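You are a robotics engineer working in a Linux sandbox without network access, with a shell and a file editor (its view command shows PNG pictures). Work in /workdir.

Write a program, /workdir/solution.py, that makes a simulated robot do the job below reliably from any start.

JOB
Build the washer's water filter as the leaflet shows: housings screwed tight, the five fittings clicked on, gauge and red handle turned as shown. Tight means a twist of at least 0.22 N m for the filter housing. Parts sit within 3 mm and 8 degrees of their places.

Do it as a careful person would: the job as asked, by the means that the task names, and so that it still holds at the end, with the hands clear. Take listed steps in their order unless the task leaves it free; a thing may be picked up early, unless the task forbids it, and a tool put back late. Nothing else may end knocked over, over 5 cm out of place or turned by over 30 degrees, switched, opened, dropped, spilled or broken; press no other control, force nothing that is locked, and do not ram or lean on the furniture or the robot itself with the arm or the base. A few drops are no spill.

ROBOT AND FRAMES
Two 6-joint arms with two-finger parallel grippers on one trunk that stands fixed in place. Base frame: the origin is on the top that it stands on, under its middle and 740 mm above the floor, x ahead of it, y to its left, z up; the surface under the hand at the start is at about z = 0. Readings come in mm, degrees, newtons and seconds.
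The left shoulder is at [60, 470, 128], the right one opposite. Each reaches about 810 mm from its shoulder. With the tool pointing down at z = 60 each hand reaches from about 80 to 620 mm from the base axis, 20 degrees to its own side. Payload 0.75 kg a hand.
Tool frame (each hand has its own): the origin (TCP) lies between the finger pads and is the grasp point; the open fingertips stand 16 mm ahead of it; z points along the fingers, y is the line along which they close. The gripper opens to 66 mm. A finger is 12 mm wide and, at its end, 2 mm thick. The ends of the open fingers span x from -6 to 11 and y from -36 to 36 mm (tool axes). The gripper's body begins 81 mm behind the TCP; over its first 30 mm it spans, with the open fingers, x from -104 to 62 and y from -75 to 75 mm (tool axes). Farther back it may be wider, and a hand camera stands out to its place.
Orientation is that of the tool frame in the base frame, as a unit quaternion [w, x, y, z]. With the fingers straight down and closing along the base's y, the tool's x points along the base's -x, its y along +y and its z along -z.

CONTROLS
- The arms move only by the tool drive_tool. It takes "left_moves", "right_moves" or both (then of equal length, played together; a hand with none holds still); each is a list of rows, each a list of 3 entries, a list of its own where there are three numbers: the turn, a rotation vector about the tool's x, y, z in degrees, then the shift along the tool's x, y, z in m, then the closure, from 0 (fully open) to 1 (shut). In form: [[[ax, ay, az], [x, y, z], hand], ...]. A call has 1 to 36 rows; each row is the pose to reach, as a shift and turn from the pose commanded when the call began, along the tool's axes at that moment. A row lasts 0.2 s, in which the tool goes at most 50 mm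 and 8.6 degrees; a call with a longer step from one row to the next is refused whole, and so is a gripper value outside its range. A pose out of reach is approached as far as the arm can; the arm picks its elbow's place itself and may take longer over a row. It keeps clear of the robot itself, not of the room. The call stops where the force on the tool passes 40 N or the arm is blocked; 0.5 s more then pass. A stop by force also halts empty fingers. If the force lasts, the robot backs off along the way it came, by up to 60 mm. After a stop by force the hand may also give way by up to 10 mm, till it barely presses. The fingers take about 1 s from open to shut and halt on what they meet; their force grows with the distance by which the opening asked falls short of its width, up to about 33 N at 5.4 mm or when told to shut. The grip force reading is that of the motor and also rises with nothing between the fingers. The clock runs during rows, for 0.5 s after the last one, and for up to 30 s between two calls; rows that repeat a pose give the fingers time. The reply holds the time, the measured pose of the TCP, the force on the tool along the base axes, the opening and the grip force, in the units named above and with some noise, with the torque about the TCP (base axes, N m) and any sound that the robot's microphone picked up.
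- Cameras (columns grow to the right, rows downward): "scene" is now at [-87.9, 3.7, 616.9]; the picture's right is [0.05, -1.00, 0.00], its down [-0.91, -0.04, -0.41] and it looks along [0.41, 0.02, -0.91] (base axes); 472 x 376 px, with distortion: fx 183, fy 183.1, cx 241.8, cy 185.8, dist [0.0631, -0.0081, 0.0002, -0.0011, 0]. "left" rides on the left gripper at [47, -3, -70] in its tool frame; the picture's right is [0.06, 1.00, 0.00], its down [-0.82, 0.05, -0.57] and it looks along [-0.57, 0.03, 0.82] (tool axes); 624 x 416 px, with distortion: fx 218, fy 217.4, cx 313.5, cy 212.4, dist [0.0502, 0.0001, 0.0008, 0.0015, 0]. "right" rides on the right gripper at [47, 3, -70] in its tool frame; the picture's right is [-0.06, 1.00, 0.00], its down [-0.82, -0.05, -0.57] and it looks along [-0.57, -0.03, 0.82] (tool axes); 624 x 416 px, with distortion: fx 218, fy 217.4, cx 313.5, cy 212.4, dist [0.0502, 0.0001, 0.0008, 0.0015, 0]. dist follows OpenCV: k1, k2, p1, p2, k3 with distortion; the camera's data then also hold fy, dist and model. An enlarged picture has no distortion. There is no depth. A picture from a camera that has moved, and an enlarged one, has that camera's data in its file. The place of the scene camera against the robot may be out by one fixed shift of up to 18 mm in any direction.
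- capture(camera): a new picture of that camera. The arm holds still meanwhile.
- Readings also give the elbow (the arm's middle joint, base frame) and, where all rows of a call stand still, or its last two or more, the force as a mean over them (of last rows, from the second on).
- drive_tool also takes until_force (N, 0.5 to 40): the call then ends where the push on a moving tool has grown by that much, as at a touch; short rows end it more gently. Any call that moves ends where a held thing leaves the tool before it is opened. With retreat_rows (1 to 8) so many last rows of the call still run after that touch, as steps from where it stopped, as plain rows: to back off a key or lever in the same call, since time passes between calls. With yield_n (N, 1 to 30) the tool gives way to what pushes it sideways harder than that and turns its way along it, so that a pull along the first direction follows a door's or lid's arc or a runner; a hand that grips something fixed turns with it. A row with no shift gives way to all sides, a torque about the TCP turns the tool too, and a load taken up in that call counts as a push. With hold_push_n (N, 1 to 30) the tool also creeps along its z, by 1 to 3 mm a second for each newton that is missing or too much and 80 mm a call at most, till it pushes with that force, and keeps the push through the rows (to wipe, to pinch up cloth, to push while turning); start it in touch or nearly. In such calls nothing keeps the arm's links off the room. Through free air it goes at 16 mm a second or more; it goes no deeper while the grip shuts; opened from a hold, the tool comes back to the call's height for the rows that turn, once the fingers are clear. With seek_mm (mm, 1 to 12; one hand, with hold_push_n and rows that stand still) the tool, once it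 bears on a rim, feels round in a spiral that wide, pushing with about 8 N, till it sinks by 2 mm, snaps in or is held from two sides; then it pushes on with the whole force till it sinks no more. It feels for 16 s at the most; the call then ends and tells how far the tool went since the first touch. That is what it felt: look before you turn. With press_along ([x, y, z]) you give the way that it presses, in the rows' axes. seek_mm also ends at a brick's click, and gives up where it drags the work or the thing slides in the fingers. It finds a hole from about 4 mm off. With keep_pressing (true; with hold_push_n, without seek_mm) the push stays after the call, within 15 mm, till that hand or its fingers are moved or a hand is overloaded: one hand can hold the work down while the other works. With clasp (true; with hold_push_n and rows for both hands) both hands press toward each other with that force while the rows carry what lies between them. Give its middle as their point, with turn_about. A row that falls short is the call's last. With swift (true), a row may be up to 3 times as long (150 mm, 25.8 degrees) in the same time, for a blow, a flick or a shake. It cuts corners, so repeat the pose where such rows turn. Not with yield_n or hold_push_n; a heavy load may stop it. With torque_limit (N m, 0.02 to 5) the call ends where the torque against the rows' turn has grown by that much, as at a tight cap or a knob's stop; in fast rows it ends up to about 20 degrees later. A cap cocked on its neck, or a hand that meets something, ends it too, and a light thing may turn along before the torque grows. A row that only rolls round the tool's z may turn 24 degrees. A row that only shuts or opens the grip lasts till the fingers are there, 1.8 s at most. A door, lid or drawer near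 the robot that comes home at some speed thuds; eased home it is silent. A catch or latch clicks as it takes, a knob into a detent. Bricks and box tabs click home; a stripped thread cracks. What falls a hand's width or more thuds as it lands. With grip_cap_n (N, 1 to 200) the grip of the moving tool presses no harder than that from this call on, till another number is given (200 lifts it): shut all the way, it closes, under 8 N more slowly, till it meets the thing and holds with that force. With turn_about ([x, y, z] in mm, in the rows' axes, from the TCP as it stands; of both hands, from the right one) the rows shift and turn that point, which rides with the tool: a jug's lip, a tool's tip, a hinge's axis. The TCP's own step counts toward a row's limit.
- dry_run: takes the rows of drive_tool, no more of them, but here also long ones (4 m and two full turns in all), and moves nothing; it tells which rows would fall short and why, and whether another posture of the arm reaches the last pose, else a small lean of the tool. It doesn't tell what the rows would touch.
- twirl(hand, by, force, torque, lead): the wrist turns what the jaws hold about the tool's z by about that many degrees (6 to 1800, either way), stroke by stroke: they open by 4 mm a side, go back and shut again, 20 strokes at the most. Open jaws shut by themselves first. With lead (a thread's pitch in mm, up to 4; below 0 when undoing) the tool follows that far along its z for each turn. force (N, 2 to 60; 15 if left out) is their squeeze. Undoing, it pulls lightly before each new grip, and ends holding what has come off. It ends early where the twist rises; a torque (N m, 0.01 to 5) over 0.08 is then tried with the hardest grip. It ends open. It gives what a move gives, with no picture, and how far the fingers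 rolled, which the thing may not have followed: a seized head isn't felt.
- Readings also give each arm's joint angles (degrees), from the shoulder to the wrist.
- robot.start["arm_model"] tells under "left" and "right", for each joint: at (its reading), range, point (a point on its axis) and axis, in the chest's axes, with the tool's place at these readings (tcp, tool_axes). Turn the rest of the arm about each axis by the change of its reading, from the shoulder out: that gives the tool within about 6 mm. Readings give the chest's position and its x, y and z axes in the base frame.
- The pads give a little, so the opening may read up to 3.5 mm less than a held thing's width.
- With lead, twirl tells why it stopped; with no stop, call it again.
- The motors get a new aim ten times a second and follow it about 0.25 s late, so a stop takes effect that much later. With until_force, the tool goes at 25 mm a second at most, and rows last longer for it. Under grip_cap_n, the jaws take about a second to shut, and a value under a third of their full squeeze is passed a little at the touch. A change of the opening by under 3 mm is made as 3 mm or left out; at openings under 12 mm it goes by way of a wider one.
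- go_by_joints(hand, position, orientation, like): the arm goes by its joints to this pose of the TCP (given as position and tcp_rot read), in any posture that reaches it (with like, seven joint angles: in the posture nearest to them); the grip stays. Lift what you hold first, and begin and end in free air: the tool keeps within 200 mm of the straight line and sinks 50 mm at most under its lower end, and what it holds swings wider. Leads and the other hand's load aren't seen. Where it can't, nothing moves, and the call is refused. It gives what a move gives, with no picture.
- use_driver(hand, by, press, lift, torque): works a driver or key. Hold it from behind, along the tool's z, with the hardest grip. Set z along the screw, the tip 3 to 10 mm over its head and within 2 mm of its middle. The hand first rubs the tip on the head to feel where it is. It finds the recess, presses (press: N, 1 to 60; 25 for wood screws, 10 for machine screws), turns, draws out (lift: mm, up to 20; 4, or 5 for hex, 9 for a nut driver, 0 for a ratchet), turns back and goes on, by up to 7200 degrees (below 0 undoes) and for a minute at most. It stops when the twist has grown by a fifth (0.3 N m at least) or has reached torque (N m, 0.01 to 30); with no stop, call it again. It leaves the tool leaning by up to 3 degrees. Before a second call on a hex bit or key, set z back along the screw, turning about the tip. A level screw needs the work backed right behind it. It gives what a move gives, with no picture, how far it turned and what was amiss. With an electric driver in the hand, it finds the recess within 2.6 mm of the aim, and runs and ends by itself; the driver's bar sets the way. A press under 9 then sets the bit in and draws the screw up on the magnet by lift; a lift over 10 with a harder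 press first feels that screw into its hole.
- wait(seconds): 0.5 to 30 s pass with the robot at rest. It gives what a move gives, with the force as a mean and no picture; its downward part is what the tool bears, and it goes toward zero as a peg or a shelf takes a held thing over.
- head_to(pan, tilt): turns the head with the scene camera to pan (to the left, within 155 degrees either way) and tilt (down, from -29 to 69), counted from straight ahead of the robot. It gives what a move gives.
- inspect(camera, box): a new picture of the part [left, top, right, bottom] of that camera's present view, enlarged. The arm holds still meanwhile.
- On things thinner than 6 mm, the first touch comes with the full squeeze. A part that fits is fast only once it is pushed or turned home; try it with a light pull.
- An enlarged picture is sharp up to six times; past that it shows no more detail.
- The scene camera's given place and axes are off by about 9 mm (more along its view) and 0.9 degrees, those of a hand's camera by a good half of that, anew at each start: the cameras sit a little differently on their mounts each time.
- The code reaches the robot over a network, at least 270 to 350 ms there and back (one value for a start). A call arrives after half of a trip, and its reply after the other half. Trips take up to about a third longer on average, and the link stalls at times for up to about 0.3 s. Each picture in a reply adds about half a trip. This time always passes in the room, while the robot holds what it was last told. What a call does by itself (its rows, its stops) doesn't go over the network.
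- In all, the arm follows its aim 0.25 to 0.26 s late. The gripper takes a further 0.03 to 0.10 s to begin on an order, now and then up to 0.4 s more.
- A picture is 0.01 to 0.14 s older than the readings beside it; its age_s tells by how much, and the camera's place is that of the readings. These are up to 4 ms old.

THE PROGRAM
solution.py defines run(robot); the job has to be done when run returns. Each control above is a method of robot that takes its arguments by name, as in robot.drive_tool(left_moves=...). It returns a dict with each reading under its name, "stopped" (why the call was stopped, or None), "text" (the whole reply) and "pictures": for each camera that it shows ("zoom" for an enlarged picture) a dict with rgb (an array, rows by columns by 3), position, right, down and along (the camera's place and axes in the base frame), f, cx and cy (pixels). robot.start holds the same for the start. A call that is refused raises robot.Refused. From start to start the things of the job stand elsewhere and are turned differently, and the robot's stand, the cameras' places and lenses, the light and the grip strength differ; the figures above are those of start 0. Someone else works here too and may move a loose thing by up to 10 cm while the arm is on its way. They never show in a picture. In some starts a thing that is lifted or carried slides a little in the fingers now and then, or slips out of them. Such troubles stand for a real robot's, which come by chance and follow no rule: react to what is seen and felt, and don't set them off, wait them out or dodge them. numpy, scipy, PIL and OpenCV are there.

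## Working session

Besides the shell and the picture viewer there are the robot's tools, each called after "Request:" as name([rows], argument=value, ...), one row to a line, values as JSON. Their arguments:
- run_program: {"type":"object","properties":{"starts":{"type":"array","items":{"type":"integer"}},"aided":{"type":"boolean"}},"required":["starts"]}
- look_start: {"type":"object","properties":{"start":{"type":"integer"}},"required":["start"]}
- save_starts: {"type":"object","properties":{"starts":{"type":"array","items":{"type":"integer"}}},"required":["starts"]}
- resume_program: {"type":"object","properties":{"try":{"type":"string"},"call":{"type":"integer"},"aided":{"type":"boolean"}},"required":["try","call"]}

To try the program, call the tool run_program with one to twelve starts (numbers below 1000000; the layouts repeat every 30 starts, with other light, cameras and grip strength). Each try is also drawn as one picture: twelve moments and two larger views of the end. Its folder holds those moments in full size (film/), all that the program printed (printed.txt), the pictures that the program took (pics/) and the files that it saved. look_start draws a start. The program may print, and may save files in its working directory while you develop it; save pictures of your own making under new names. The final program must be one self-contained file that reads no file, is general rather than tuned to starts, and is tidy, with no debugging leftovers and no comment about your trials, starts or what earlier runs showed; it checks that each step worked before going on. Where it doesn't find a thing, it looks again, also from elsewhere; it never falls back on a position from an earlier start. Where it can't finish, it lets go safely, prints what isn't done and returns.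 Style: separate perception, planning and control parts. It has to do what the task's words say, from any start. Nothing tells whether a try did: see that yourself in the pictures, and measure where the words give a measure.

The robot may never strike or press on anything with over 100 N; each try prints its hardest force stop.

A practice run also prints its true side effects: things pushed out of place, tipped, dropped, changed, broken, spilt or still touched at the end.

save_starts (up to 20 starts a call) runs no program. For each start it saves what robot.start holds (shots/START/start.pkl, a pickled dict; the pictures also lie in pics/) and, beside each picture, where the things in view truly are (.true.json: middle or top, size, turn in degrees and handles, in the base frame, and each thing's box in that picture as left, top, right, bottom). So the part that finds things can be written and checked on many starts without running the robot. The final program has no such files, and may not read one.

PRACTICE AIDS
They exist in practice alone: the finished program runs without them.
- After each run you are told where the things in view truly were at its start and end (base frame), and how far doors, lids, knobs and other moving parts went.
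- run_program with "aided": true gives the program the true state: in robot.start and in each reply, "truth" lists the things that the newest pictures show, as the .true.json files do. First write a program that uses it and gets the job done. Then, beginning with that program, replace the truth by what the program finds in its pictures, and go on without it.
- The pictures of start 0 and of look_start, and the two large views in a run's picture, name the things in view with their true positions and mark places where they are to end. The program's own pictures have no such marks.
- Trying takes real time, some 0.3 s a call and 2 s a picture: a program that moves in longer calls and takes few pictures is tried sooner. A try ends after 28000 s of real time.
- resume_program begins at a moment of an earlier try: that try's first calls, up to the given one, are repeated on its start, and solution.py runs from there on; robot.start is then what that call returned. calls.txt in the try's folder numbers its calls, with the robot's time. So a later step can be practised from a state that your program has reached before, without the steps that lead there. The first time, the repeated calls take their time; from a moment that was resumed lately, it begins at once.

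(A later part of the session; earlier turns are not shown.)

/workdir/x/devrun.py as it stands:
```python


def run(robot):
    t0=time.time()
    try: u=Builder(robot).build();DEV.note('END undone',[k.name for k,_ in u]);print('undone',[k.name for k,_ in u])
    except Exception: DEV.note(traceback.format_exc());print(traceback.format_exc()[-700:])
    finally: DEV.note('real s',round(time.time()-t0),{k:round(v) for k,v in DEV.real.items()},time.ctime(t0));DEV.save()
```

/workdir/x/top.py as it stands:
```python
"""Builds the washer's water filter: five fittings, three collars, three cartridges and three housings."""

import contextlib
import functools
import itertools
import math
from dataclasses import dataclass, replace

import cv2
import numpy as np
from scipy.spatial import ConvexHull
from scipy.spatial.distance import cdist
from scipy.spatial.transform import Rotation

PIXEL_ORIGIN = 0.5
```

```bash
cd /workdir && ls && wc -l src/*.py x/*.py && cat build.sh && cat src/p_job.py
```

```text
__pycache__
armdata.pkl
armdata.py
armlook.py
ba.py
build.sh
caltest.py
dev.py
ed.py
fitfinger.py
fitmani.py
fitmani2.py
fitmani3.py
fitparts.py
lg
lint.py
mk.sh
mont.py
pics
rp.py
runs
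sheet.py
shots
solution.py
src
src_old
st.py
start0
stiff.py
t1.py
t2.py
t3.py
t4.py
t5.py
t6.py
t7.py
v
x
    82 src/a_geometry.py
   116 src/b_solids.py
   137 src/c_models.py
   193 src/d_edges.py
   163 src/e_kinematics.py
   200 src/f_finder.py
   145 src/g_world.py
   229 src/h_planner.py
   187 src/k_drive.py
   192 src/m_eyes.py
   453 src/p_job.py
   102 x/base.py
    55 x/common.py
    45 x/devlog.py
     7 x/devrun.py
    29 x/e1.py
    11 x/e10.py
    14 x/e11.py
    45 x/e2.py
    40 x/e3.py
    13 x/e4.py
    46 x/e5.py
    12 x/e6.py
    21 x/e7.py
    22 x/e8.py
    19 x/e9.py
     8 x/head.py
    81 x/rig.py
    15 x/top.py
  2682 total
#!/bin/bash
# ./build.sh [final | extra-file]
cd /workdir
if [ "$1" = final ]; then (cat x/top.py; for f in src/[a-y]_*.py; do printf '\n\n'; grep -v '#D$' $f; done) > solution.py
else (cat x/top.py x/devlog.py; for f in src/[a-y]_*.py; do printf '\n\n'; cat $f; done; cat ${1:-x/devrun.py}) > solution.py; fi
python3 -m py_compile solution.py && wc -l solution.py
# ======================================================================================
# Control: taking, putting down and mounting the parts
# ======================================================================================

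TIGHT_TWIST, ROLL_FRICTION = 0.36, 0.07     # N m, as the motors tell them
NUDGE = (1.0, 1.0, 0.4)                     # how far work on the manifold may shift and turn it


@dataclass
class Hold:
    """A part in a hand, with its pose in the tool's frame."""
    hand: Hand
    part: Part
    grasp: Grasp
    held: np.ndarray

    def pose(self):
        return self.hand.pose() @ self.held

    def body(self):
        return self.part.kind.solids, self.pose()

    def slipped(self):
        return self.hand.reading("width") < min(self.grasp.width / 2, 8)

    def actual_grasp(self):
        return replace(self.grasp, tool=inverse(self.held))


class Builder:
    def __init__(self, robot):
        self.link = Link(robot)
        self.calibration = Calibration(robot.start)
        self.world = World(self.calibration)
        self.hands = {name: Hand(self.link, self.calibration, name) for name in HANDS}
        self.eyes = Eyes(self.link, self.world, self.hands)
        self.hold = None
        DEV.attach(self)  #D

    # ---------------------------------------------------------------- getting about

    def room(self, hand):
        other = next(other for other in self.hands.values() if other is not hand)
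        return Room(hand.arm, self.world.things() + self.world.fixtures() + arm_bodies(other.arm, other.joints(), OPEN_WIDTH))

    def travel(self, hand, T):
        load = apply(self.hold.held, self.hold.part.kind.skin) if self.hold else None
        opening = max(hand.opening, hand.reading("width"))
        hand.follow(self.room(hand).route(hand.joints(), hand.goal(T), opening, load))

    def rest_pose(self, hand):
        side = np.sign(hand.arm.shoulder[1])
        return pose((230, side * 520, 300), tool_axes(side * 15))

    def park(self, *hands):
        for hand in hands:
            if np.linalg.norm((hand.pose() - self.rest_pose(hand))[:3, 3]) > 40:
                self.travel(hand, self.rest_pose(hand))

    def use(self, name):
        self.park(*[hand for hand in self.hands.values() if hand.name != name])
        return self.hands[name]

    # ---------------------------------------------------------------- getting to know the table

    def viewpoint(self, hand, spot, back, turn, tilt, height):
        """A pose that looks at a spot from the hand's own side, moved towards the shoulder till it is free."""
        room, home = self.room(hand), unit((hand.arm.shoulder - spot) * [1, 1, 0])
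        axes = tool_axes(heading(-home) + np.sign(hand.arm.shoulder[1]) * turn, tilt)
        for further, higher in itertools.product(range(0, 200, 20), (0, 40)):
            T = pose(spot + home * (back + further) + UP * (height + higher), axes)
            q = hand.arm.joints(T)
            if hand.arm.slack(q) > 8 and min(room.gaps(q, OPEN_WIDTH)) > 25:
                return T

    def calibrate(self, hand):
        """Look at the manifold from six sides, which shows the arm's errors."""
        looks = ((110, 0, 0, 190), (110, -80, 0, 150), (60, 80, 0, 150), (40, 0, 25, 150), (120, 30, -25, 170), (170, -30, 15, 150))
        for look in looks:
            T = self.viewpoint(hand, self.world.manifold()[:3, 3], *look)
            if T is not None:
                self.travel(hand, T)
                self.eyes.sight_manifold(hand.name, self.eyes.view(hand.name))
        self.calibration.refit()
        self.park(hand)

    def prepare(self):
        eyes = self.eyes
        for hand in self.hands.values():
            hand.resync()
            hand.follow([hand.goal(self.rest_pose(hand))])
            eyes.sight_fingers(hand.name, eyes.view(hand.name))
        for pan, tilt in ((0, 61), (15, 69), (-15, 50)):
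            self.link.call("head_to", pan=pan, tilt=tilt)
            table = eyes.table_view()
            if eyes.find_manifold("scene", table, 4.0):
                break
        else:
            raise Trouble("the manifold is not to be seen")
        eyes.find_furniture(table, 4.0)
        eyes.survey(table, 3.0)
        for hand in self.hands.values():
            self.calibrate(hand)
        for part in self.world.parts:
            part.pose = None
        eyes.sight_manifold("scene", table)
        eyes.find_furniture(table, 1.0)
        eyes.survey(table)
        DEV.note("state", self.calibration.state)  #D

    def resurvey(self):
        self.park(*self.hands.values())
        table = self.eyes.table_view()
        self.calibration.loosen((2, 2, 1))
        self.eyes.sight_manifold("scene", table)
        self.eyes.survey(table)

    def hunt(self, kind):
        """Search for a part with the hand cameras from all sides, first where it was lost."""
        middle = self.world.manifold()[:3, 3]
        spots = [part.lost_at * [1, 1, 0] for part in self.world.loose(kind) if part.lost_at is not None] + [middle]
        spots += [np.array([x, side * y, 0]) for side in (-1, 1) for x, y in ((450, 130), (420, 420), (60, 180))]
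        for spot, (turn, leaning) in itertools.product(spots, ((0, False), (110, False), (-110, False), (30, True))):
            if any(part.pose is not None for part in self.world.loose(kind)):
                return
            hand = self.use("left" if spot[1] > 0 else "right")
            T = self.viewpoint(hand, spot, 0, turn, 0, 200)
            if T is not None:
                hand.opening = OPEN_WIDTH
                self.travel(hand, T)
                self.eyes.find_parts(hand.name, self.eyes.view(hand.name), leaning=leaning)

    # ---------------------------------------------------------------- taking and putting down

    def take(self, move):
        """Pick a part up; gives False if it has to be planned anew because the part has moved."""
        hand, part, grasp, kind = self.use(move.hand), move.part, move.grasp, move.part.kind
        away, distance = approach(kind, part.pose, grasp)

        def above(height):
            return shifted(part.pose @ grasp.tool, away * height)

        hand.opening = grasp.opening()
        self.travel(hand, above(distance))
        if not self.eyes.sight_part(hand.name, part):
            return False
        hand.line(above(distance - 15))
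        hand.line(above(14))
        if not self.eyes.sight_part(hand.name, part, closely=True):
            hand.line(shifted(hand.pose(), away * (distance - 14)))
            return False
        hand.settle(above(7), above(0), 1.5)
        hand.advance(above(0))
        width = hand.grip(0.0)
        DEV.status(hand, "  gripped")  #D
        if not grasp.width - 4.5 < width < grasp.width + 3:
            raise Trouble(f"the fingers closed to {width} mm on the {kind.name}")
        held = inverse(hand.pose()) @ part.pose
        held[1, 3] -= apply(held, apply(grasp.tool, PAD))[1]
        self.hold, part.pose = Hold(hand, part, grasp, held), None
        hand.line(shifted(hand.pose(), away * distance))
        self.check_hold()
        return True

    def check_hold(self, view=None):
        hold = self.hold
        hand, kind = hold.hand, hold.part.kind
        if hold.slipped():
            raise Trouble(f"the {kind.name} has slipped out of the fingers")
        hold.held = self.eyes.sight_held(hand.name, view or self.eyes.view(hand.name), kind, hold.held)

    def let_go(self, opening, away, distance):
        hand, self.hold = self.hold.hand, None
        hand.withdraw(opening, away * distance)

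    def put_down(self, postures, at, aside=None):
        hold = self.hold
        hand, part = hold.hand, hold.part
        planner = Planner(self.world, part, at)
        wishes = [(grasp, posture, where) for where in (aside, hand.arm.shoulder) for posture in postures
                  for grasp in (hold.actual_grasp(), hold.grasp)]
        rests = (planner.put_down(hand.name, *wish)[1] for wish in wishes)
        rest = next((T for T in rests if T is not None), None)
        if rest is None:
            raise Trouble(f"there is no room to put the {part.kind.name} down")
        away, distance = approach(part.kind, rest, hold.grasp)

        def above(height):
            return shifted(rest @ inverse(hold.held), UP * height)

        DEV.note("  put down at", rest[:3, 3], posture_of(rest))  #D
        self.travel(hand, above(distance))
        hand.line(above(20))
        self.check_hold()
        hand.settle(above(7), above(0), 2.5)
        for height in (0.5, -1.5, -3.5, -5.5, -7.5):
            hand.advance(above(height))
            DEV.status(hand, f"    lowered {height} {(hand.pose() - above(0))[:3, 3]}")  #D
            if (hand.pose() - above(height))[2, 3] > 2.0:
                break
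        part.pose = shifted(rest, (hold.pose() - rest)[:3, 3] * [1, 1, 0])
        self.let_go(hold.grasp.opening(), away, distance)
        self.eyes.sight_part(hand.name, part)

    # ---------------------------------------------------------------- mounting

    def press_down(self, hand, part, tool_at, height_now, end, entry, most):
        """Go down to the end, a fitting till it snaps, with no more force than it takes and with little before
        the entry is passed. Gives the height reached."""
        heard, push, height = len(self.link.sounds), 0.0, height_now()
        end -= 3.0 if part.kind in FITTINGS else 0.5
        for _ in range(40):
            try:
                hand.advance(tool_at(max(height - 3.5, end - 0.5)), push)
            except Halted:
                if height > entry - 2.5:
                    raise
            before, height = height, min(height, height_now())
            DEV.status(hand, f"    push {push} height {height:.1f} off {(hand.pose() - tool_at(height))[:2, 3]}")  #D
            if "snap" in " ".join(self.link.sounds[heard:]):
                part.snapped = True
                return end
            stuck = before - height < 1.0
            push += 4.0 * stuck
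            strained = np.linalg.norm(hand.reading("wrist_force")) > min(most + 8, 36)
            if height < end or push > (most if height < entry - 2.5 else 5.0) or strained and stuck or not hand.in_step:
                break
        return height

    def line_up(self, seat, height, offset=(0, 0)):
        """Bring the held part over its seat, by sight; gives the tool's pose for each height, and the present height."""
        hold = self.hold
        hand, kind = hold.hand, hold.part.kind

        def tool_at(z):
            return M @ pose((*(seat[:2, 3] + offset), z), seat[:3, :3]) @ inverse(hold.held)

        for look in range(4):
            view = self.eyes.view(hand.name)
            M = self.eyes.sight_manifold(hand.name, view, [hold.body()])
            if M is None:
                raise Trouble("the manifold is not where it was")
            self.check_hold(view)
            miss = difference(hold.pose(), tool_at(height) @ hold.held)
            DEV.note("    miss", miss)  #D
            if np.linalg.norm(miss[:2]) > 25 or angle_between(hold.held[:3, 2], inverse(hold.grasp.tool)[:3, 2]) > 20:
                raise Trouble(f"the {kind.name} can't be lined up with its seat")
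            if np.linalg.norm(miss[:2]) < 2.5 and miss[2] < 9 and np.linalg.norm(miss[3:]) < 2.5:
                break
            hand.line(tool_at(height + 5))
        hand.settle(tool_at(height), tool_at(height - 15))
        return tool_at, lambda: (inverse(M) @ hold.pose())[2, 3]

    def mount(self, at):
        """Set the held part on its seat and push it as far as the grip allows."""
        hold = self.hold
        hand, part, kind = hold.hand, hold.part, hold.part.kind
        cost, seat = Planner(self.world, part, at).seating(hand.name, hold.grasp)
        if cost == np.inf:
            raise Trouble(f"the hand can't reach the seat of the {kind.name}")
        over = self.world.manifold() @ shifted(seat, UP * (kind.entry - kind.home + (14 if kind is HOUSING else 22)))
        self.travel(hand, over @ inverse(hold.held))
        entry, end = kind.entry, kind.home
        if kind is HOUSING:
            tool_at, _ = self.line_up(seat, kind.entry + 6)
            hand.line(tool_at(CUP_TOP + 10))
            entry, end = CUP_TOP, THREAD_TOP
        for offset in ((0, 0), (0, 0), (1, 0), (-1, 0), (0, 1), (0, -1)):
            tool_at, height_now = self.line_up(seat, entry + 4, offset)
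            if kind is COLLAR:
                hand.advance(tool_at(entry - 3.5))
                DEV.status(hand, f"    collar height {height_now():.1f} off {(hand.pose() - tool_at(height_now()))[:2, 3]}")  #D
                break
            if self.press_down(hand, part, tool_at, height_now, end, entry, 5.0 if kind is HOUSING else 24.0) < entry - 2.5:
                break
            hand.line(tool_at(entry + 9))
        else:
            raise Trouble(f"the {kind.name} does not go onto its seat")
        part.seat = seat
        self.calibration.loosen(NUDGE)
        self.let_go(14.0 if kind is COLLAR else hold.grasp.opening(), UP, 32)

    def press_home(self, hand, part, rise):
        """Press on the top of a mounted part with the fingertips."""
        kind, M = part.kind, self.world.manifold()
        axes = tool_axes(heading(hand.pose()[:3, 1]) - 90)

        def tool_at(z):
            return pose(apply(M, (*part.seat[:2, 3], z + kind.height)) - axes @ (3.6, 0, FINGERTIP), axes)

        start = max(kind.entry - kind.height if kind is COLLAR else 0, kind.home + max(rise, 0)) + 5
        hand.line(tool_at(start + 12))
        hand.grip(kind.press)
        hand.settle(tool_at(start), tool_at(start - 15))
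        self.calibration.loosen(NUDGE)
        self.press_down(hand, part, tool_at, lambda: start + (hand.pose() - tool_at(start))[2, 3], kind.home, np.inf,
                        12.0 if kind is COLLAR else 36.0)
        hand.withdraw(kind.press, (tool_at(start + 18) - hand.pose())[:3, 3])
        hand.grip(OPEN_WIDTH)

    def hand_over(self, part):
        """The hand that is above a mounted part, or else the best one, brought there."""
        spot = (self.world.manifold() @ part.seat)[:3, 3]
        for hand in self.hands.values():
            if np.linalg.norm((hand.pose()[:3, 3] - spot)[:2]) < 45:
                return hand
        planner = Planner(self.world, part, tuple(part.seat[:2, 3]))
        hand = self.use(min(HANDS, key=lambda name: planner.access(name)[0]))
        hand.opening = OPEN_WIDTH
        self.travel(hand, planner.access(hand.name)[1])
        return hand

    def finish(self, part):
        """See that a mounted part is home, and help it there."""
        hand, kind = self.hand_over(part), part.kind
        for attempt in range(4):
            offset = self.eyes.sight_seated(hand.name, part)
            if offset is None and not part.snapped:
                part.seat, part.lost_at, part.turned = None, hand.pose()[:3, 3], 0.0
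                raise Trouble(f"the {kind.name} is not on its seat")
            if kind is HOUSING:
                return self.screw(hand, part)
            if part.snapped or kind not in FITTINGS and offset[2] < (2.0 if kind is COLLAR else 1.3):
                return
            self.press_home(hand, part, offset[2])
        raise Trouble(f"the {kind.name} does not go home")

    # ---------------------------------------------------------------- screwing

    def screw(self, hand, part):
        """Turn a housing in strokes until it is tight, and see that it has gone down all the way."""
        for _ in range(14):
            tight = self.stroke(hand, part)
            self.calibration.loosen(NUDGE)
            if tight:
                offset = self.eyes.sight_seated(hand.name, part)
                if offset is None or offset[2] < 2.5:
                    return
                raise Trouble("the housing has jammed on its thread")
        raise Trouble("the housing does not get tight")

    def stroke(self, hand, part):
        """Grip the housing and roll the wrist as far as there is room, near the thread's end in small steps.
        Gives whether the twist has risen to that of a tight housing."""
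        sense, M = hand.arm.sense, self.world.manifold()

        def tool_at(roll, rise=0.0):
            mouth = np.interp(part.turned, (0, THREAD_TURN), (THREAD_TOP, HOUSING.home))
            q = hand.arm.joints(pose(apply(M, (*part.seat[:2, 3], mouth + 79 + rise)), tool_axes(0)))
            return hand.arm.tool([*q[:5], sense * roll])

        room = Room(hand.arm, self.world.things(without=part) + self.world.fixtures())
        roll, last = longest_run(range(-155, 156, 10), lambda roll: min(room.gaps(hand.arm.joints(tool_at(roll)), OPEN_WIDTH)) > 3)
        if last - roll < 40:
            raise Trouble("there is no room to turn the housing")
        hand.opening = OPEN_WIDTH
        self.travel(hand, tool_at(roll, 34))
        M = self.eyes.sight_manifold(hand.name, self.eyes.view(hand.name))
        if M is None:
            raise Trouble("the manifold is not where it was")
        hand.line(tool_at(roll, 8))
        hand.settle(tool_at(roll, 4), tool_at(roll, -4))
        hand.advance(tool_at(roll))
        if abs(hand.grip(0.0) - HOUSING.width) > 4:
            raise Trouble("the housing is not between the fingers")
        hand.way[5], twist = sense, 0.0
        while roll < last and twist < TIGHT_TWIST:
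            remaining = THREAD_TURN - 10 - part.turned
            step = min(last - roll, 1.0 if twist > 0.12 else float(np.clip(remaining, 2.0 if remaining > -50 else 4.0, 80.0)))
            roll, part.turned = roll + step, part.turned + step
            hand.advance(tool_at(roll), 8.0)
            twist = hand.reading("wrist_torque")[2] - ROLL_FRICTION
            DEV.status(hand, f"    turned {part.turned} lag {roll - sense * hand.arm.joints(hand.pose())[5]:.1f} off {(hand.pose() - tool_at(roll))[:3, 3]}")  #D
        hand.withdraw(OPEN_WIDTH, UP * 34)
        return twist >= TIGHT_TWIST

    # ---------------------------------------------------------------- the job

    def clear_hand(self, hand, gently):
        """Leave whatever a hand was doing, with its fingers empty and clear."""
        hold = self.hold if self.hold and self.hold.hand is hand else None
        if hold and hold.slipped():
            hold.part.lost_at, hold, self.hold = hand.pose()[:3, 3], None, None
        if hold and not gently:
            hand.touch_down()
            hold.part.lost_at, hold, self.hold = hand.pose()[:3, 3], None, None
        if not hold and hand.opening < hand.reading("width") - 1:
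            hand.grip(min(OPEN_WIDTH, hand.reading("width") + 16))
        if not hand.in_step or hand.pose()[2, 3] < 200:
            hand.back_off(50)
        if hold:
            self.put_down((UPRIGHT, LYING), None, hand.arm.shoulder)

    def recover(self):
        """Get both hands empty and out of the way, and look at the table afresh."""
        for attempt in range(4):
            try:
                for hand in self.hands.values():
                    self.clear_hand(hand, gently=attempt < 2)
                return self.resurvey()
            except Trouble as trouble:
                print(f"While clearing the hands: {trouble}")
                DEV.note("TROUBLE in recover", trouble)  #D

    def install(self, kind, at):
        """Bring a loose part onto its seat, by as many moves as it takes."""
        for _ in range(12):
            if all(part.pose is None for part in self.world.loose(kind)):
                self.hunt(kind)
            if self.world.adopt(kind, at):
                return self.world.mounted(kind, at)
            move = plan_move(self.world, kind, at)
            DEV.note(f" move {move.part.kind.name} {move.hand} lean {move.grasp.lean} cost {move.cost:.1f} -> {move.posture}")  #D
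            if not self.take(move):
                continue
            if move.posture is None:
                self.mount(at)
                return move.part
            self.put_down([move.posture], at if move.aside is None else None, move.aside)
        raise Trouble(f"the {kind.name} does not get to its seat")

    def complete(self, kind, at):
        """Try a step up to three times; gives whether it is done."""
        for attempt in range(3):
            DEV.note(f"== {kind.name} {at} attempt {attempt}")  #D
            try:
                self.finish(self.world.mounted(kind, at) or self.install(kind, at))
                return True
            except Trouble as trouble:
                print(f"{kind.name}: {trouble}")
                DEV.note("TROUBLE", trouble)  #D
                self.recover()
        return False

    def build(self):
        """Work through the leaflet, leaving open any cup that lacks a part; gives the steps not done."""
        self.prepare()
        undone = []
        for stage in STAGES:
            blocked = [step for step in stage if any(step[1] == at for _, at in undone)]
            failed = [step for step in stage if step not in blocked and not self.complete(*step)]
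            undone += blocked + [step for step in failed if not self.complete(*step)]
        self.park(*self.hands.values())
        return undone


def run(robot):
    try:
        undone = Builder(robot).build()
    except Trouble as trouble:
        print(f"The water filter is not finished: {trouble}")
    else:
        print("Not done: " + ", ".join(kind.name for kind, _ in undone) if undone else "The water filter is built.")
```

```bash
cd /workdir && cat x/top.py src/a_geometry.py src/b_solids.py src/c_models.py
```

```text
"""Builds the washer's water filter: five fittings, three collars, three cartridges and three housings."""

import contextlib
import functools
import itertools
import math
from dataclasses import dataclass, replace

import cv2
import numpy as np
from scipy.spatial import ConvexHull
from scipy.spatial.distance import cdist
from scipy.spatial.transform import Rotation

PIXEL_ORIGIN = 0.5
# ======================================================================================
# Geometry (millimetres and degrees throughout; a pose is a 4 x 4 matrix)
# ======================================================================================

UP = np.array([0.0, 0.0, 1.0])
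TOOL_DOWN = np.diag([-1.0, 1.0, -1.0])


def unit(v):
    v = np.asarray(v, float)
    return v / np.maximum(np.linalg.norm(v, axis=-1, keepdims=True), 1e-12)


def wrap(angle, period=360.0):
    return (angle + period / 2) % period - period / 2


def rotation(vector):
    return cv2.Rodrigues(np.radians(np.asarray(vector, float)))[0]


def rotation_vector(R):
    return Rotation.from_matrix(R).as_rotvec(degrees=True)


def rot_y(angle):
    c, s = math.cos(math.radians(angle)), math.sin(math.radians(angle))
    return np.array([[c, 0, s], [0, 1, 0], [-s, 0, c]])


def rot_z(angle):
    c, s = math.cos(math.radians(angle)), math.sin(math.radians(angle))
    return np.array([[c, -s, 0], [s, c, 0], [0, 0, 1]])


def pose(position=(0, 0, 0), R=None):
    T = np.eye(4)
    T[:3, 3] = position
    if R is not None:
        T[:3, :3] = R
    return T


def inverse(T):
    return pose(-T[:3, :3].T @ T[:3, 3], T[:3, :3].T)


def apply(T, points):
    return np.asarray(points, float) @ T[:3, :3].T + T[:3, 3]


def shifted(T, offset):
    return pose(T[:3, 3] + offset, T[:3, :3])


def nudged(T, step):
    """The pose moved by [shift, rotation vector], both along its own axes."""
    return T @ pose(step[:3], rotation(step[3:]))


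def difference(T, reference):
    """The step that nudges the reference pose onto T."""
    D = inverse(reference) @ T
    return np.concatenate([D[:3, 3], rotation_vector(D[:3, :3])])


def heading(v):
    return math.degrees(math.atan2(v[1], v[0]))


def angle_between(a, b):
    return math.degrees(math.acos(float(np.clip(np.dot(unit(a), unit(b)), -1, 1))))


def turn_onto(a, b):
    """The shortest rotation that takes direction a onto direction b."""
    return rotation(unit(np.cross(a, b)) * angle_between(a, b))


def tool_axes(yaw, tilt=0.0):
    """Fingers down, the camera looking along yaw; a positive tilt swings the fingertips that way."""
    return rot_z(yaw) @ rot_y(-tilt) @ TOOL_DOWN
# ======================================================================================
# Solids: the pieces from which the models of the parts and of the fingers are made
# ======================================================================================


class Tube:
    """A cylinder along z, hollow if it has a bore. Colours: its side, its ends and its bore."""

    def __init__(self, radius, z0, z1, side, end=None, bore=0.0, inner=None, at=(0.0, 0.0), weight=1.0):
        self.radius, self.bore, self.z0, self.z1, self.weight = radius, bore, z0, z1, weight
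        self.at = np.array([at[0], at[1], 0.0])
        self.colours = np.array([side, end or side, inner or side], float)
        self.corners = self.at + list(itertools.product((-radius, radius), (-radius, radius), (z0, z1)))
        self.middle, self.extent = self.corners.mean(0), math.hypot(radius, (z1 - z0) / 2)

    def hit(self, eye, rays):
        """Distance along each unit ray to the surface (inf for a miss), and the colour there."""
        o = eye - self.at
        a = np.maximum(rays[:, 0] ** 2 + rays[:, 1] ** 2, 1e-12)
        b = rays[:, 0] * o[0] + rays[:, 1] * o[1]
        c = o[0] ** 2 + o[1] ** 2
        t = np.full((3, len(rays)), np.inf)
        for row, radius, sign in ((0, self.radius, -1), (2, self.bore, 1)):
            if radius:
                root = b * b - a * (c - radius ** 2)
                s = (-b + sign * np.sqrt(np.maximum(root, 0))) / a
                z = o[2] + s * rays[:, 2]
                t[row] = np.where((root > 0) & (s > 0) & (z >= self.z0) & (z <= self.z1), s, np.inf)
        if not self.z0 <= o[2] <= self.z1:
            s = (np.clip(o[2], self.z0, self.z1) - o[2]) / (rays[:, 2] + 1e-12)
            r2 = a * s * s + 2 * b * s + c
            t[1] = np.where((s > 0) & (r2 <= self.radius ** 2) & (r2 >= self.bore ** 2), s, np.inf)
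        return t.min(0), self.colours[t.argmin(0)]

    def outline(self, eye, spacing):
        """Points and tangents on the rims and on the two lines where the side turns away from the eye."""
        points, tangents = [], []
        for radius in filter(None, (self.radius, self.bore)):
            a = np.linspace(0, 2 * np.pi, max(12, round(2 * np.pi * radius / spacing)), endpoint=False)
            for z in (self.z0, self.z1):
                points.append(np.stack([radius * np.cos(a), radius * np.sin(a), 0 * a + z], 1))
                tangents.append(np.stack([-np.sin(a), np.cos(a), 0 * a], 1))
        o = eye - self.at
        spread = math.acos(min(1.0, self.radius / max(math.hypot(o[0], o[1]), 1e-9)))
        z = np.linspace(self.z0, self.z1, max(1, round((self.z1 - self.z0) / spacing)) + 2)[1:-1]
        for a in math.atan2(o[1], o[0]) + np.array([-spread, spread]):
            r = self.radius + 1e-3
            points.append(np.stack([0 * z + r * math.cos(a), 0 * z + r * math.sin(a), z], 1))
            tangents.append(np.tile(UP, (len(z), 1)))
        return np.concatenate(points) + self.at, np.concatenate(tangents)

    def distance(self, points):
        p = points - self.at
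        radial = np.hypot(p[..., 0], p[..., 1]) - self.radius
        axial = np.abs(p[..., 2] - (self.z0 + self.z1) / 2) - (self.z1 - self.z0) / 2
        return np.hypot(np.maximum(radial, 0), np.maximum(axial, 0)) + np.minimum(np.maximum(radial, axial), 0)


class Prism:
    """A convex solid between two outlines that have equally many corners."""

    def __init__(self, first, second, side, end=None, weight=1.0):
        first, second = np.asarray(first, float), np.asarray(second, float)
        self.weight = weight
        self.edges = [(a, b) for ring in (first, second) for a, b in zip(ring, np.roll(ring, 1, 0))]
        self.edges += list(zip(first, second))
        self.corners = np.concatenate([first, second])
        self.middle = self.corners.mean(0)
        self.extent = np.linalg.norm(self.corners - self.middle, axis=1).max()
        self.planes = np.unique(ConvexHull(self.corners).equations.round(9), axis=0)
        self.colours = np.where(np.abs(self.planes[:, 2:3]) > 0.9, end or side, side).astype(float)

    def hit(self, eye, rays):
        rate = rays @ self.planes[:, :3].T
        t = -(self.planes[:, :3] @ eye + self.planes[:, 3]) / np.where(rate == 0, 1e-12, rate)
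        entries = np.where(rate < 0, t, -np.inf)
        enter, leave = entries.max(1), np.where(rate >= 0, t, np.inf).min(1)
        return np.where((enter < leave) & (enter > 0), enter, np.inf), self.colours[entries.argmax(1)]

    def outline(self, eye, spacing):
        points, tangents = [], []
        for a, b in self.edges:
            share = np.linspace(0, 1, max(1, round(np.linalg.norm(b - a) / spacing)) + 2)[1:-1]
            points.append(a + share[:, None] * (b - a))
            tangents.append(np.tile(unit(b - a), (len(share), 1)))
        return np.concatenate(points), np.concatenate(tangents)

    def distance(self, points):
        return (points @ self.planes[:, :3].T + self.planes[:, 3]).max(-1)


def box(xs, ys, zs, side=(0, 0, 0), end=None, weight=1.0):
    corners = [(xs[0], ys[0]), (xs[1], ys[0]), (xs[1], ys[1]), (xs[0], ys[1])]
    return Prism(*[[(x, y, z) for x, y in corners] for z in zs], side, end, weight)


def cast(bodies, eye, rays):
    """Distance and colour of the nearest surface along each ray; a body is (solids, pose)."""
    depth, colour = np.full(len(rays), np.inf), np.tile(np.array(TABLE, float), (len(rays), 1))
    for solids, T in bodies:
        local_eye = apply(inverse(T), eye)
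        for solid in solids:
            towards = solid.middle - local_eye
            tangent = towards @ towards - solid.extent ** 2
            near = np.flatnonzero(rays @ (T[:3, :3] @ towards) > (math.sqrt(tangent) if tangent > 0 else -np.inf))
            if len(near):
                t, c = solid.hit(local_eye, rays[near] @ T[:3, :3])
                nearer = t < depth[near]
                depth[near[nearer]], colour[near[nearer]] = t[nearer], c[nearer]
    return depth, colour


def skin(solids, spacing):
    """Points along the edges of solids."""
    corners = [solid.corners for solid in solids if isinstance(solid, Prism)]
    return np.concatenate([solid.outline(np.array([1e3, 0, 0]), spacing)[0] for solid in solids] + corners)
# ======================================================================================
# Models of the things (z runs from a part's mouth to its top) and of the robot
# ======================================================================================

TABLE, WHITE, GREY, DARK = (160, 148, 112), (185, 185, 165), (104, 104, 96), (42, 40, 34)
BLUE, NAVY, CLEAR, GREEN = (41, 74, 126), (42, 66, 98), (88, 93, 82), (42, 84, 43)
ORANGE, RED, RUBBER = (178, 93, 30), (136, 36, 26), (97, 52, 36)
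YELLOW, BRASS, BLACK = (113, 96, 43), (115, 82, 20), (34, 34, 30)

PLATE_TOP, DISC_TOP, PEG_TOP, CUP_TOP, PIN_TOP = 34.0, 38.5, 50.7, 55.7, 68.0
PEGS = [(x, -36.0) for x in (-138.0, -66.0, 0.0, 66.0, 138.0)]
CUPS = [(x, 28.0) for x in (-88.0, 0.0, 88.0)]
THREAD_TOP, THREAD_TURN = 50.5, 1080.0
OPEN_WIDTH, FINGERTIP = 66.0, 16.0


def shade(colour, share):
    return tuple(share * c for c in colour)


def manifold_solids():
    solids = [box((-164.6, 164.6), (-63.7, 63.7), (0.0, PLATE_TOP - 2), (122, 116, 92), WHITE, weight=0.3)]
    for at, floor in zip(CUPS, ((95, 85, 40), (30, 30, 27), (28, 55, 28))):
        solids += [Tube(22.0, PLATE_TOP - 2, CUP_TOP, shade(WHITE, 0.9), WHITE, 18.4, (75, 72, 58), at),
                   Tube(18.4, PLATE_TOP, PLATE_TOP + 1, floor, at=at, weight=0),
                   Tube(6.1, PLATE_TOP, PIN_TOP - 2, (97, 97, 87), (130, 130, 122), at=at)]
    for at, disc in zip(PEGS, (BLUE, RED, BLACK, (125, 125, 118), ORANGE)):
        solids += [Tube(10.95, PLATE_TOP, DISC_TOP, disc, shade(disc, 1.15), at=at),
                   Tube(5.9, DISC_TOP, PEG_TOP, BRASS, shade(BRASS, 1.25), at=at)]
    return solids


def coupling_solids(colour):
    return [Tube(12.5, 0, 20.4, colour, colour, 6.2, shade(colour, 0.35)), Tube(10.5, 20.4, 22.3, colour),
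            Tube(7.85, 22.3, 39.6, GREY), Tube(6.0, 39.6, 41.8, GREY, GREY, 4.2, BLACK), Tube(8.6, 31.5, 33.6, BLACK)]


def cartridge_solids(colour):
    return [Tube(17.5, 0, 4, shade(WHITE, 0.5), WHITE, 6.6, BLACK), Tube(17.4, 4, 88, colour, BLACK),
            Tube(17.5, 88, 92, shade(WHITE, 0.75), WHITE, 6.6, BLACK)]


@dataclass(frozen=True, eq=False)
class Kind:
    """A sort of thing: how it looks, how it is gripped from above and how it goes home."""
    name: str
    solids: list
    keys: list              # the colours by which it is looked for
    radius: float
    height: float
    grip: float = 0.0       # the TCP's height over the mouth
    width: float = 0.0      # between the fingers
    entry: float = 0.0      # the mouth's height where it first meets its seat
    home: float = 0.0       # the mouth's height when it is home
    press: float = 0.0      # the opening with which the fingertips press on its top

    def skin(self):
        return skin(self.solids, 7)

    def middle(self, T):
        return T[:3, 3] + T[:3, 2] * self.height / 2

    def lowest(self, T):
        return apply(T, self.skin)[:, 2].min()


def coupling(name, colour):
    return Kind(name, coupling_solids(colour), [colour], 12.5, 41.8, 21.0, 25.0, PEG_TOP, DISC_TOP, 8.0)


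def cartridge(name, colour):
    return Kind(name, cartridge_solids(colour), [colour], 17.5, 92.0, 80.0, 35.0, PIN_TOP, PLATE_TOP + 1, 22.0)


MANIFOLD = Kind("manifold", manifold_solids(), [WHITE], 165.0, PIN_TOP)
LEAFLET = Kind("leaflet", [Prism(*[[(x, -96, 3), (x, 96, 0), (x, 50, 264)] for x in (-210, 210)], shade(WHITE, 0.9))],
               [WHITE], 210.0, 262.0)
INLET, OUTLET = coupling("inlet coupling", BLUE), coupling("outlet coupling", ORANGE)
HANDLE = Kind("valve handle", [Tube(12.0, 0, 19.4, RED, shade(RED, 0.8), 6.6, shade(RED, 0.35)),
                               box((-23.7, 23.7), (-4.2, 4.2), (17.6, 29.9), RED)],
              [RED], 12.0, 29.9, 37.0, 9.0, PEG_TOP, DISC_TOP, 0.0)
CAP = Kind("bleed cap", [Tube(10.5, 0, 14, BLACK, shade(BLACK, 1.4), 6.2, shade(BLACK, 0.3)),
                         Tube(10.5, 14, 18.7, BLACK, shade(BLACK, 1.4))],
           [DARK], 10.5, 18.7, 20.0, 21.0, PEG_TOP, DISC_TOP, 0.0)
GAUGE = Kind("pressure gauge", [Tube(12.3, 0, 19.2, shade(BRASS, 0.8), BRASS, 6.2, shade(BRASS, 0.3)),
                                Tube(20.5, 19.2, 34.2, (105, 98, 75), (125, 122, 105)), Tube(18.9, 33.2, 34.3, shade(WHITE, 1.08))],
             [WHITE, BRASS], 20.5, 34.3, 34.0, 41.0, PEG_TOP, DISC_TOP, 0.0)
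COLLAR = Kind("collar", [Tube(27.0, 0, 8.7, shade(RUBBER, 0.6), RUBBER, 22.9, shade(RUBBER, 0.55))],
              [shade(RUBBER, 0.8)], 27.0, 8.7, 20.0, 4.0, CUP_TOP, PLATE_TOP, 48.0)
SEDIMENT, CARBON, RESIN = map(cartridge, ("sediment cartridge", "carbon cartridge", "resin cartridge"), (YELLOW, BLACK, GREEN))
HOUSING = Kind("housing", [Tube(27.0, 0, 15.8, NAVY, NAVY, 23.7, shade(NAVY, 0.7)), Tube(26.0, 15.8, 70.1, CLEAR, bore=24.0),
                           Tube(27.0, 70.1, 89.3, NAVY), Tube(24.5, 89.3, 92.0, NAVY)],
               [NAVY], 27.0, 92.0, 86.0, 54.0, PLATE_TOP + 93, PLATE_TOP + 9)
FITTINGS, CARTRIDGES = (INLET, HANDLE, CAP, GAUGE, OUTLET), (SEDIMENT, CARBON, RESIN)


def finger_solids(opening):
    solids = []
    for side in (1, -1):
        ends = []
        for (x0, x1), (inner, outer), z in (((-1.4, 8.65), (0.0, 1.6), FINGERTIP), ((-25.2, 22.2), (6.5, 31.8), -52.0)):
            y0, y1 = side * (opening / 2 + inner), side * (opening / 2 + outer)
            ends.append([(x0, y0, z), (x1, y0, z), (x1, y1, z), (x0, y1, z)])
        solids.append(Prism(*ends, DARK))
    return solids


def gripper_solids(opening):
    """The fingers, their carriages, the rail, the hand camera and the bracket behind it."""
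    inner, outer = opening / 2 + 6.5, opening / 2 + 32
    carriages = [box((-25, 22), ys, (-81, -52), DARK) for ys in ((inner, outer), (-outer, -inner))]
    rail = [box((x, x + 30), (-75, 75), (-111, -81), DARK) for x in (-30, 0)]
    return finger_solids(opening) + carriages + rail + [box((40, 62), (-13, 13), (-90, -66), DARK),
                                                        box((-118, -60), (-23, 23), (-157, -100), DARK)]


def rod(start, end, radius):
    """A dark round bar between two points, as a body."""
    way = np.subtract(end, start)
    return [Tube(radius, 0, np.linalg.norm(way), DARK)], pose(start, turn_onto(UP, way + [1e-3, 0, 0]))


def stand_bodies(shoulders):
    """The camera's pole and the feet of the arms."""
    foot = [Tube(50, 0, 50, GREY), box((-36, 36), (-36, 36), (50, 64), DARK), Tube(35, 64, 130, DARK)]
    bodies = [(foot, np.eye(4)), rod((0, 0, 125), (-160, 0, 580), 27)]
    for x, y, z in shoulders:
        bodies += [rod((x, y, 0), (x, y, 22), 112), rod((x, y, 0), (x, y, z + 30), 75),
                   ([box((-220, -60), (-65, 65), (0, 80), DARK)], pose((x, y, 0)))]
    return bodies


def arm_bodies(arm, q, opening):
    elbow, wrist, T = arm.chain(q)
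    return [rod(arm.shoulder, elbow, 65), rod(elbow, wrist, 55), rod(wrist, apply(T, (0, 0, -111)), 42),
            (gripper_solids(opening), T)]
```

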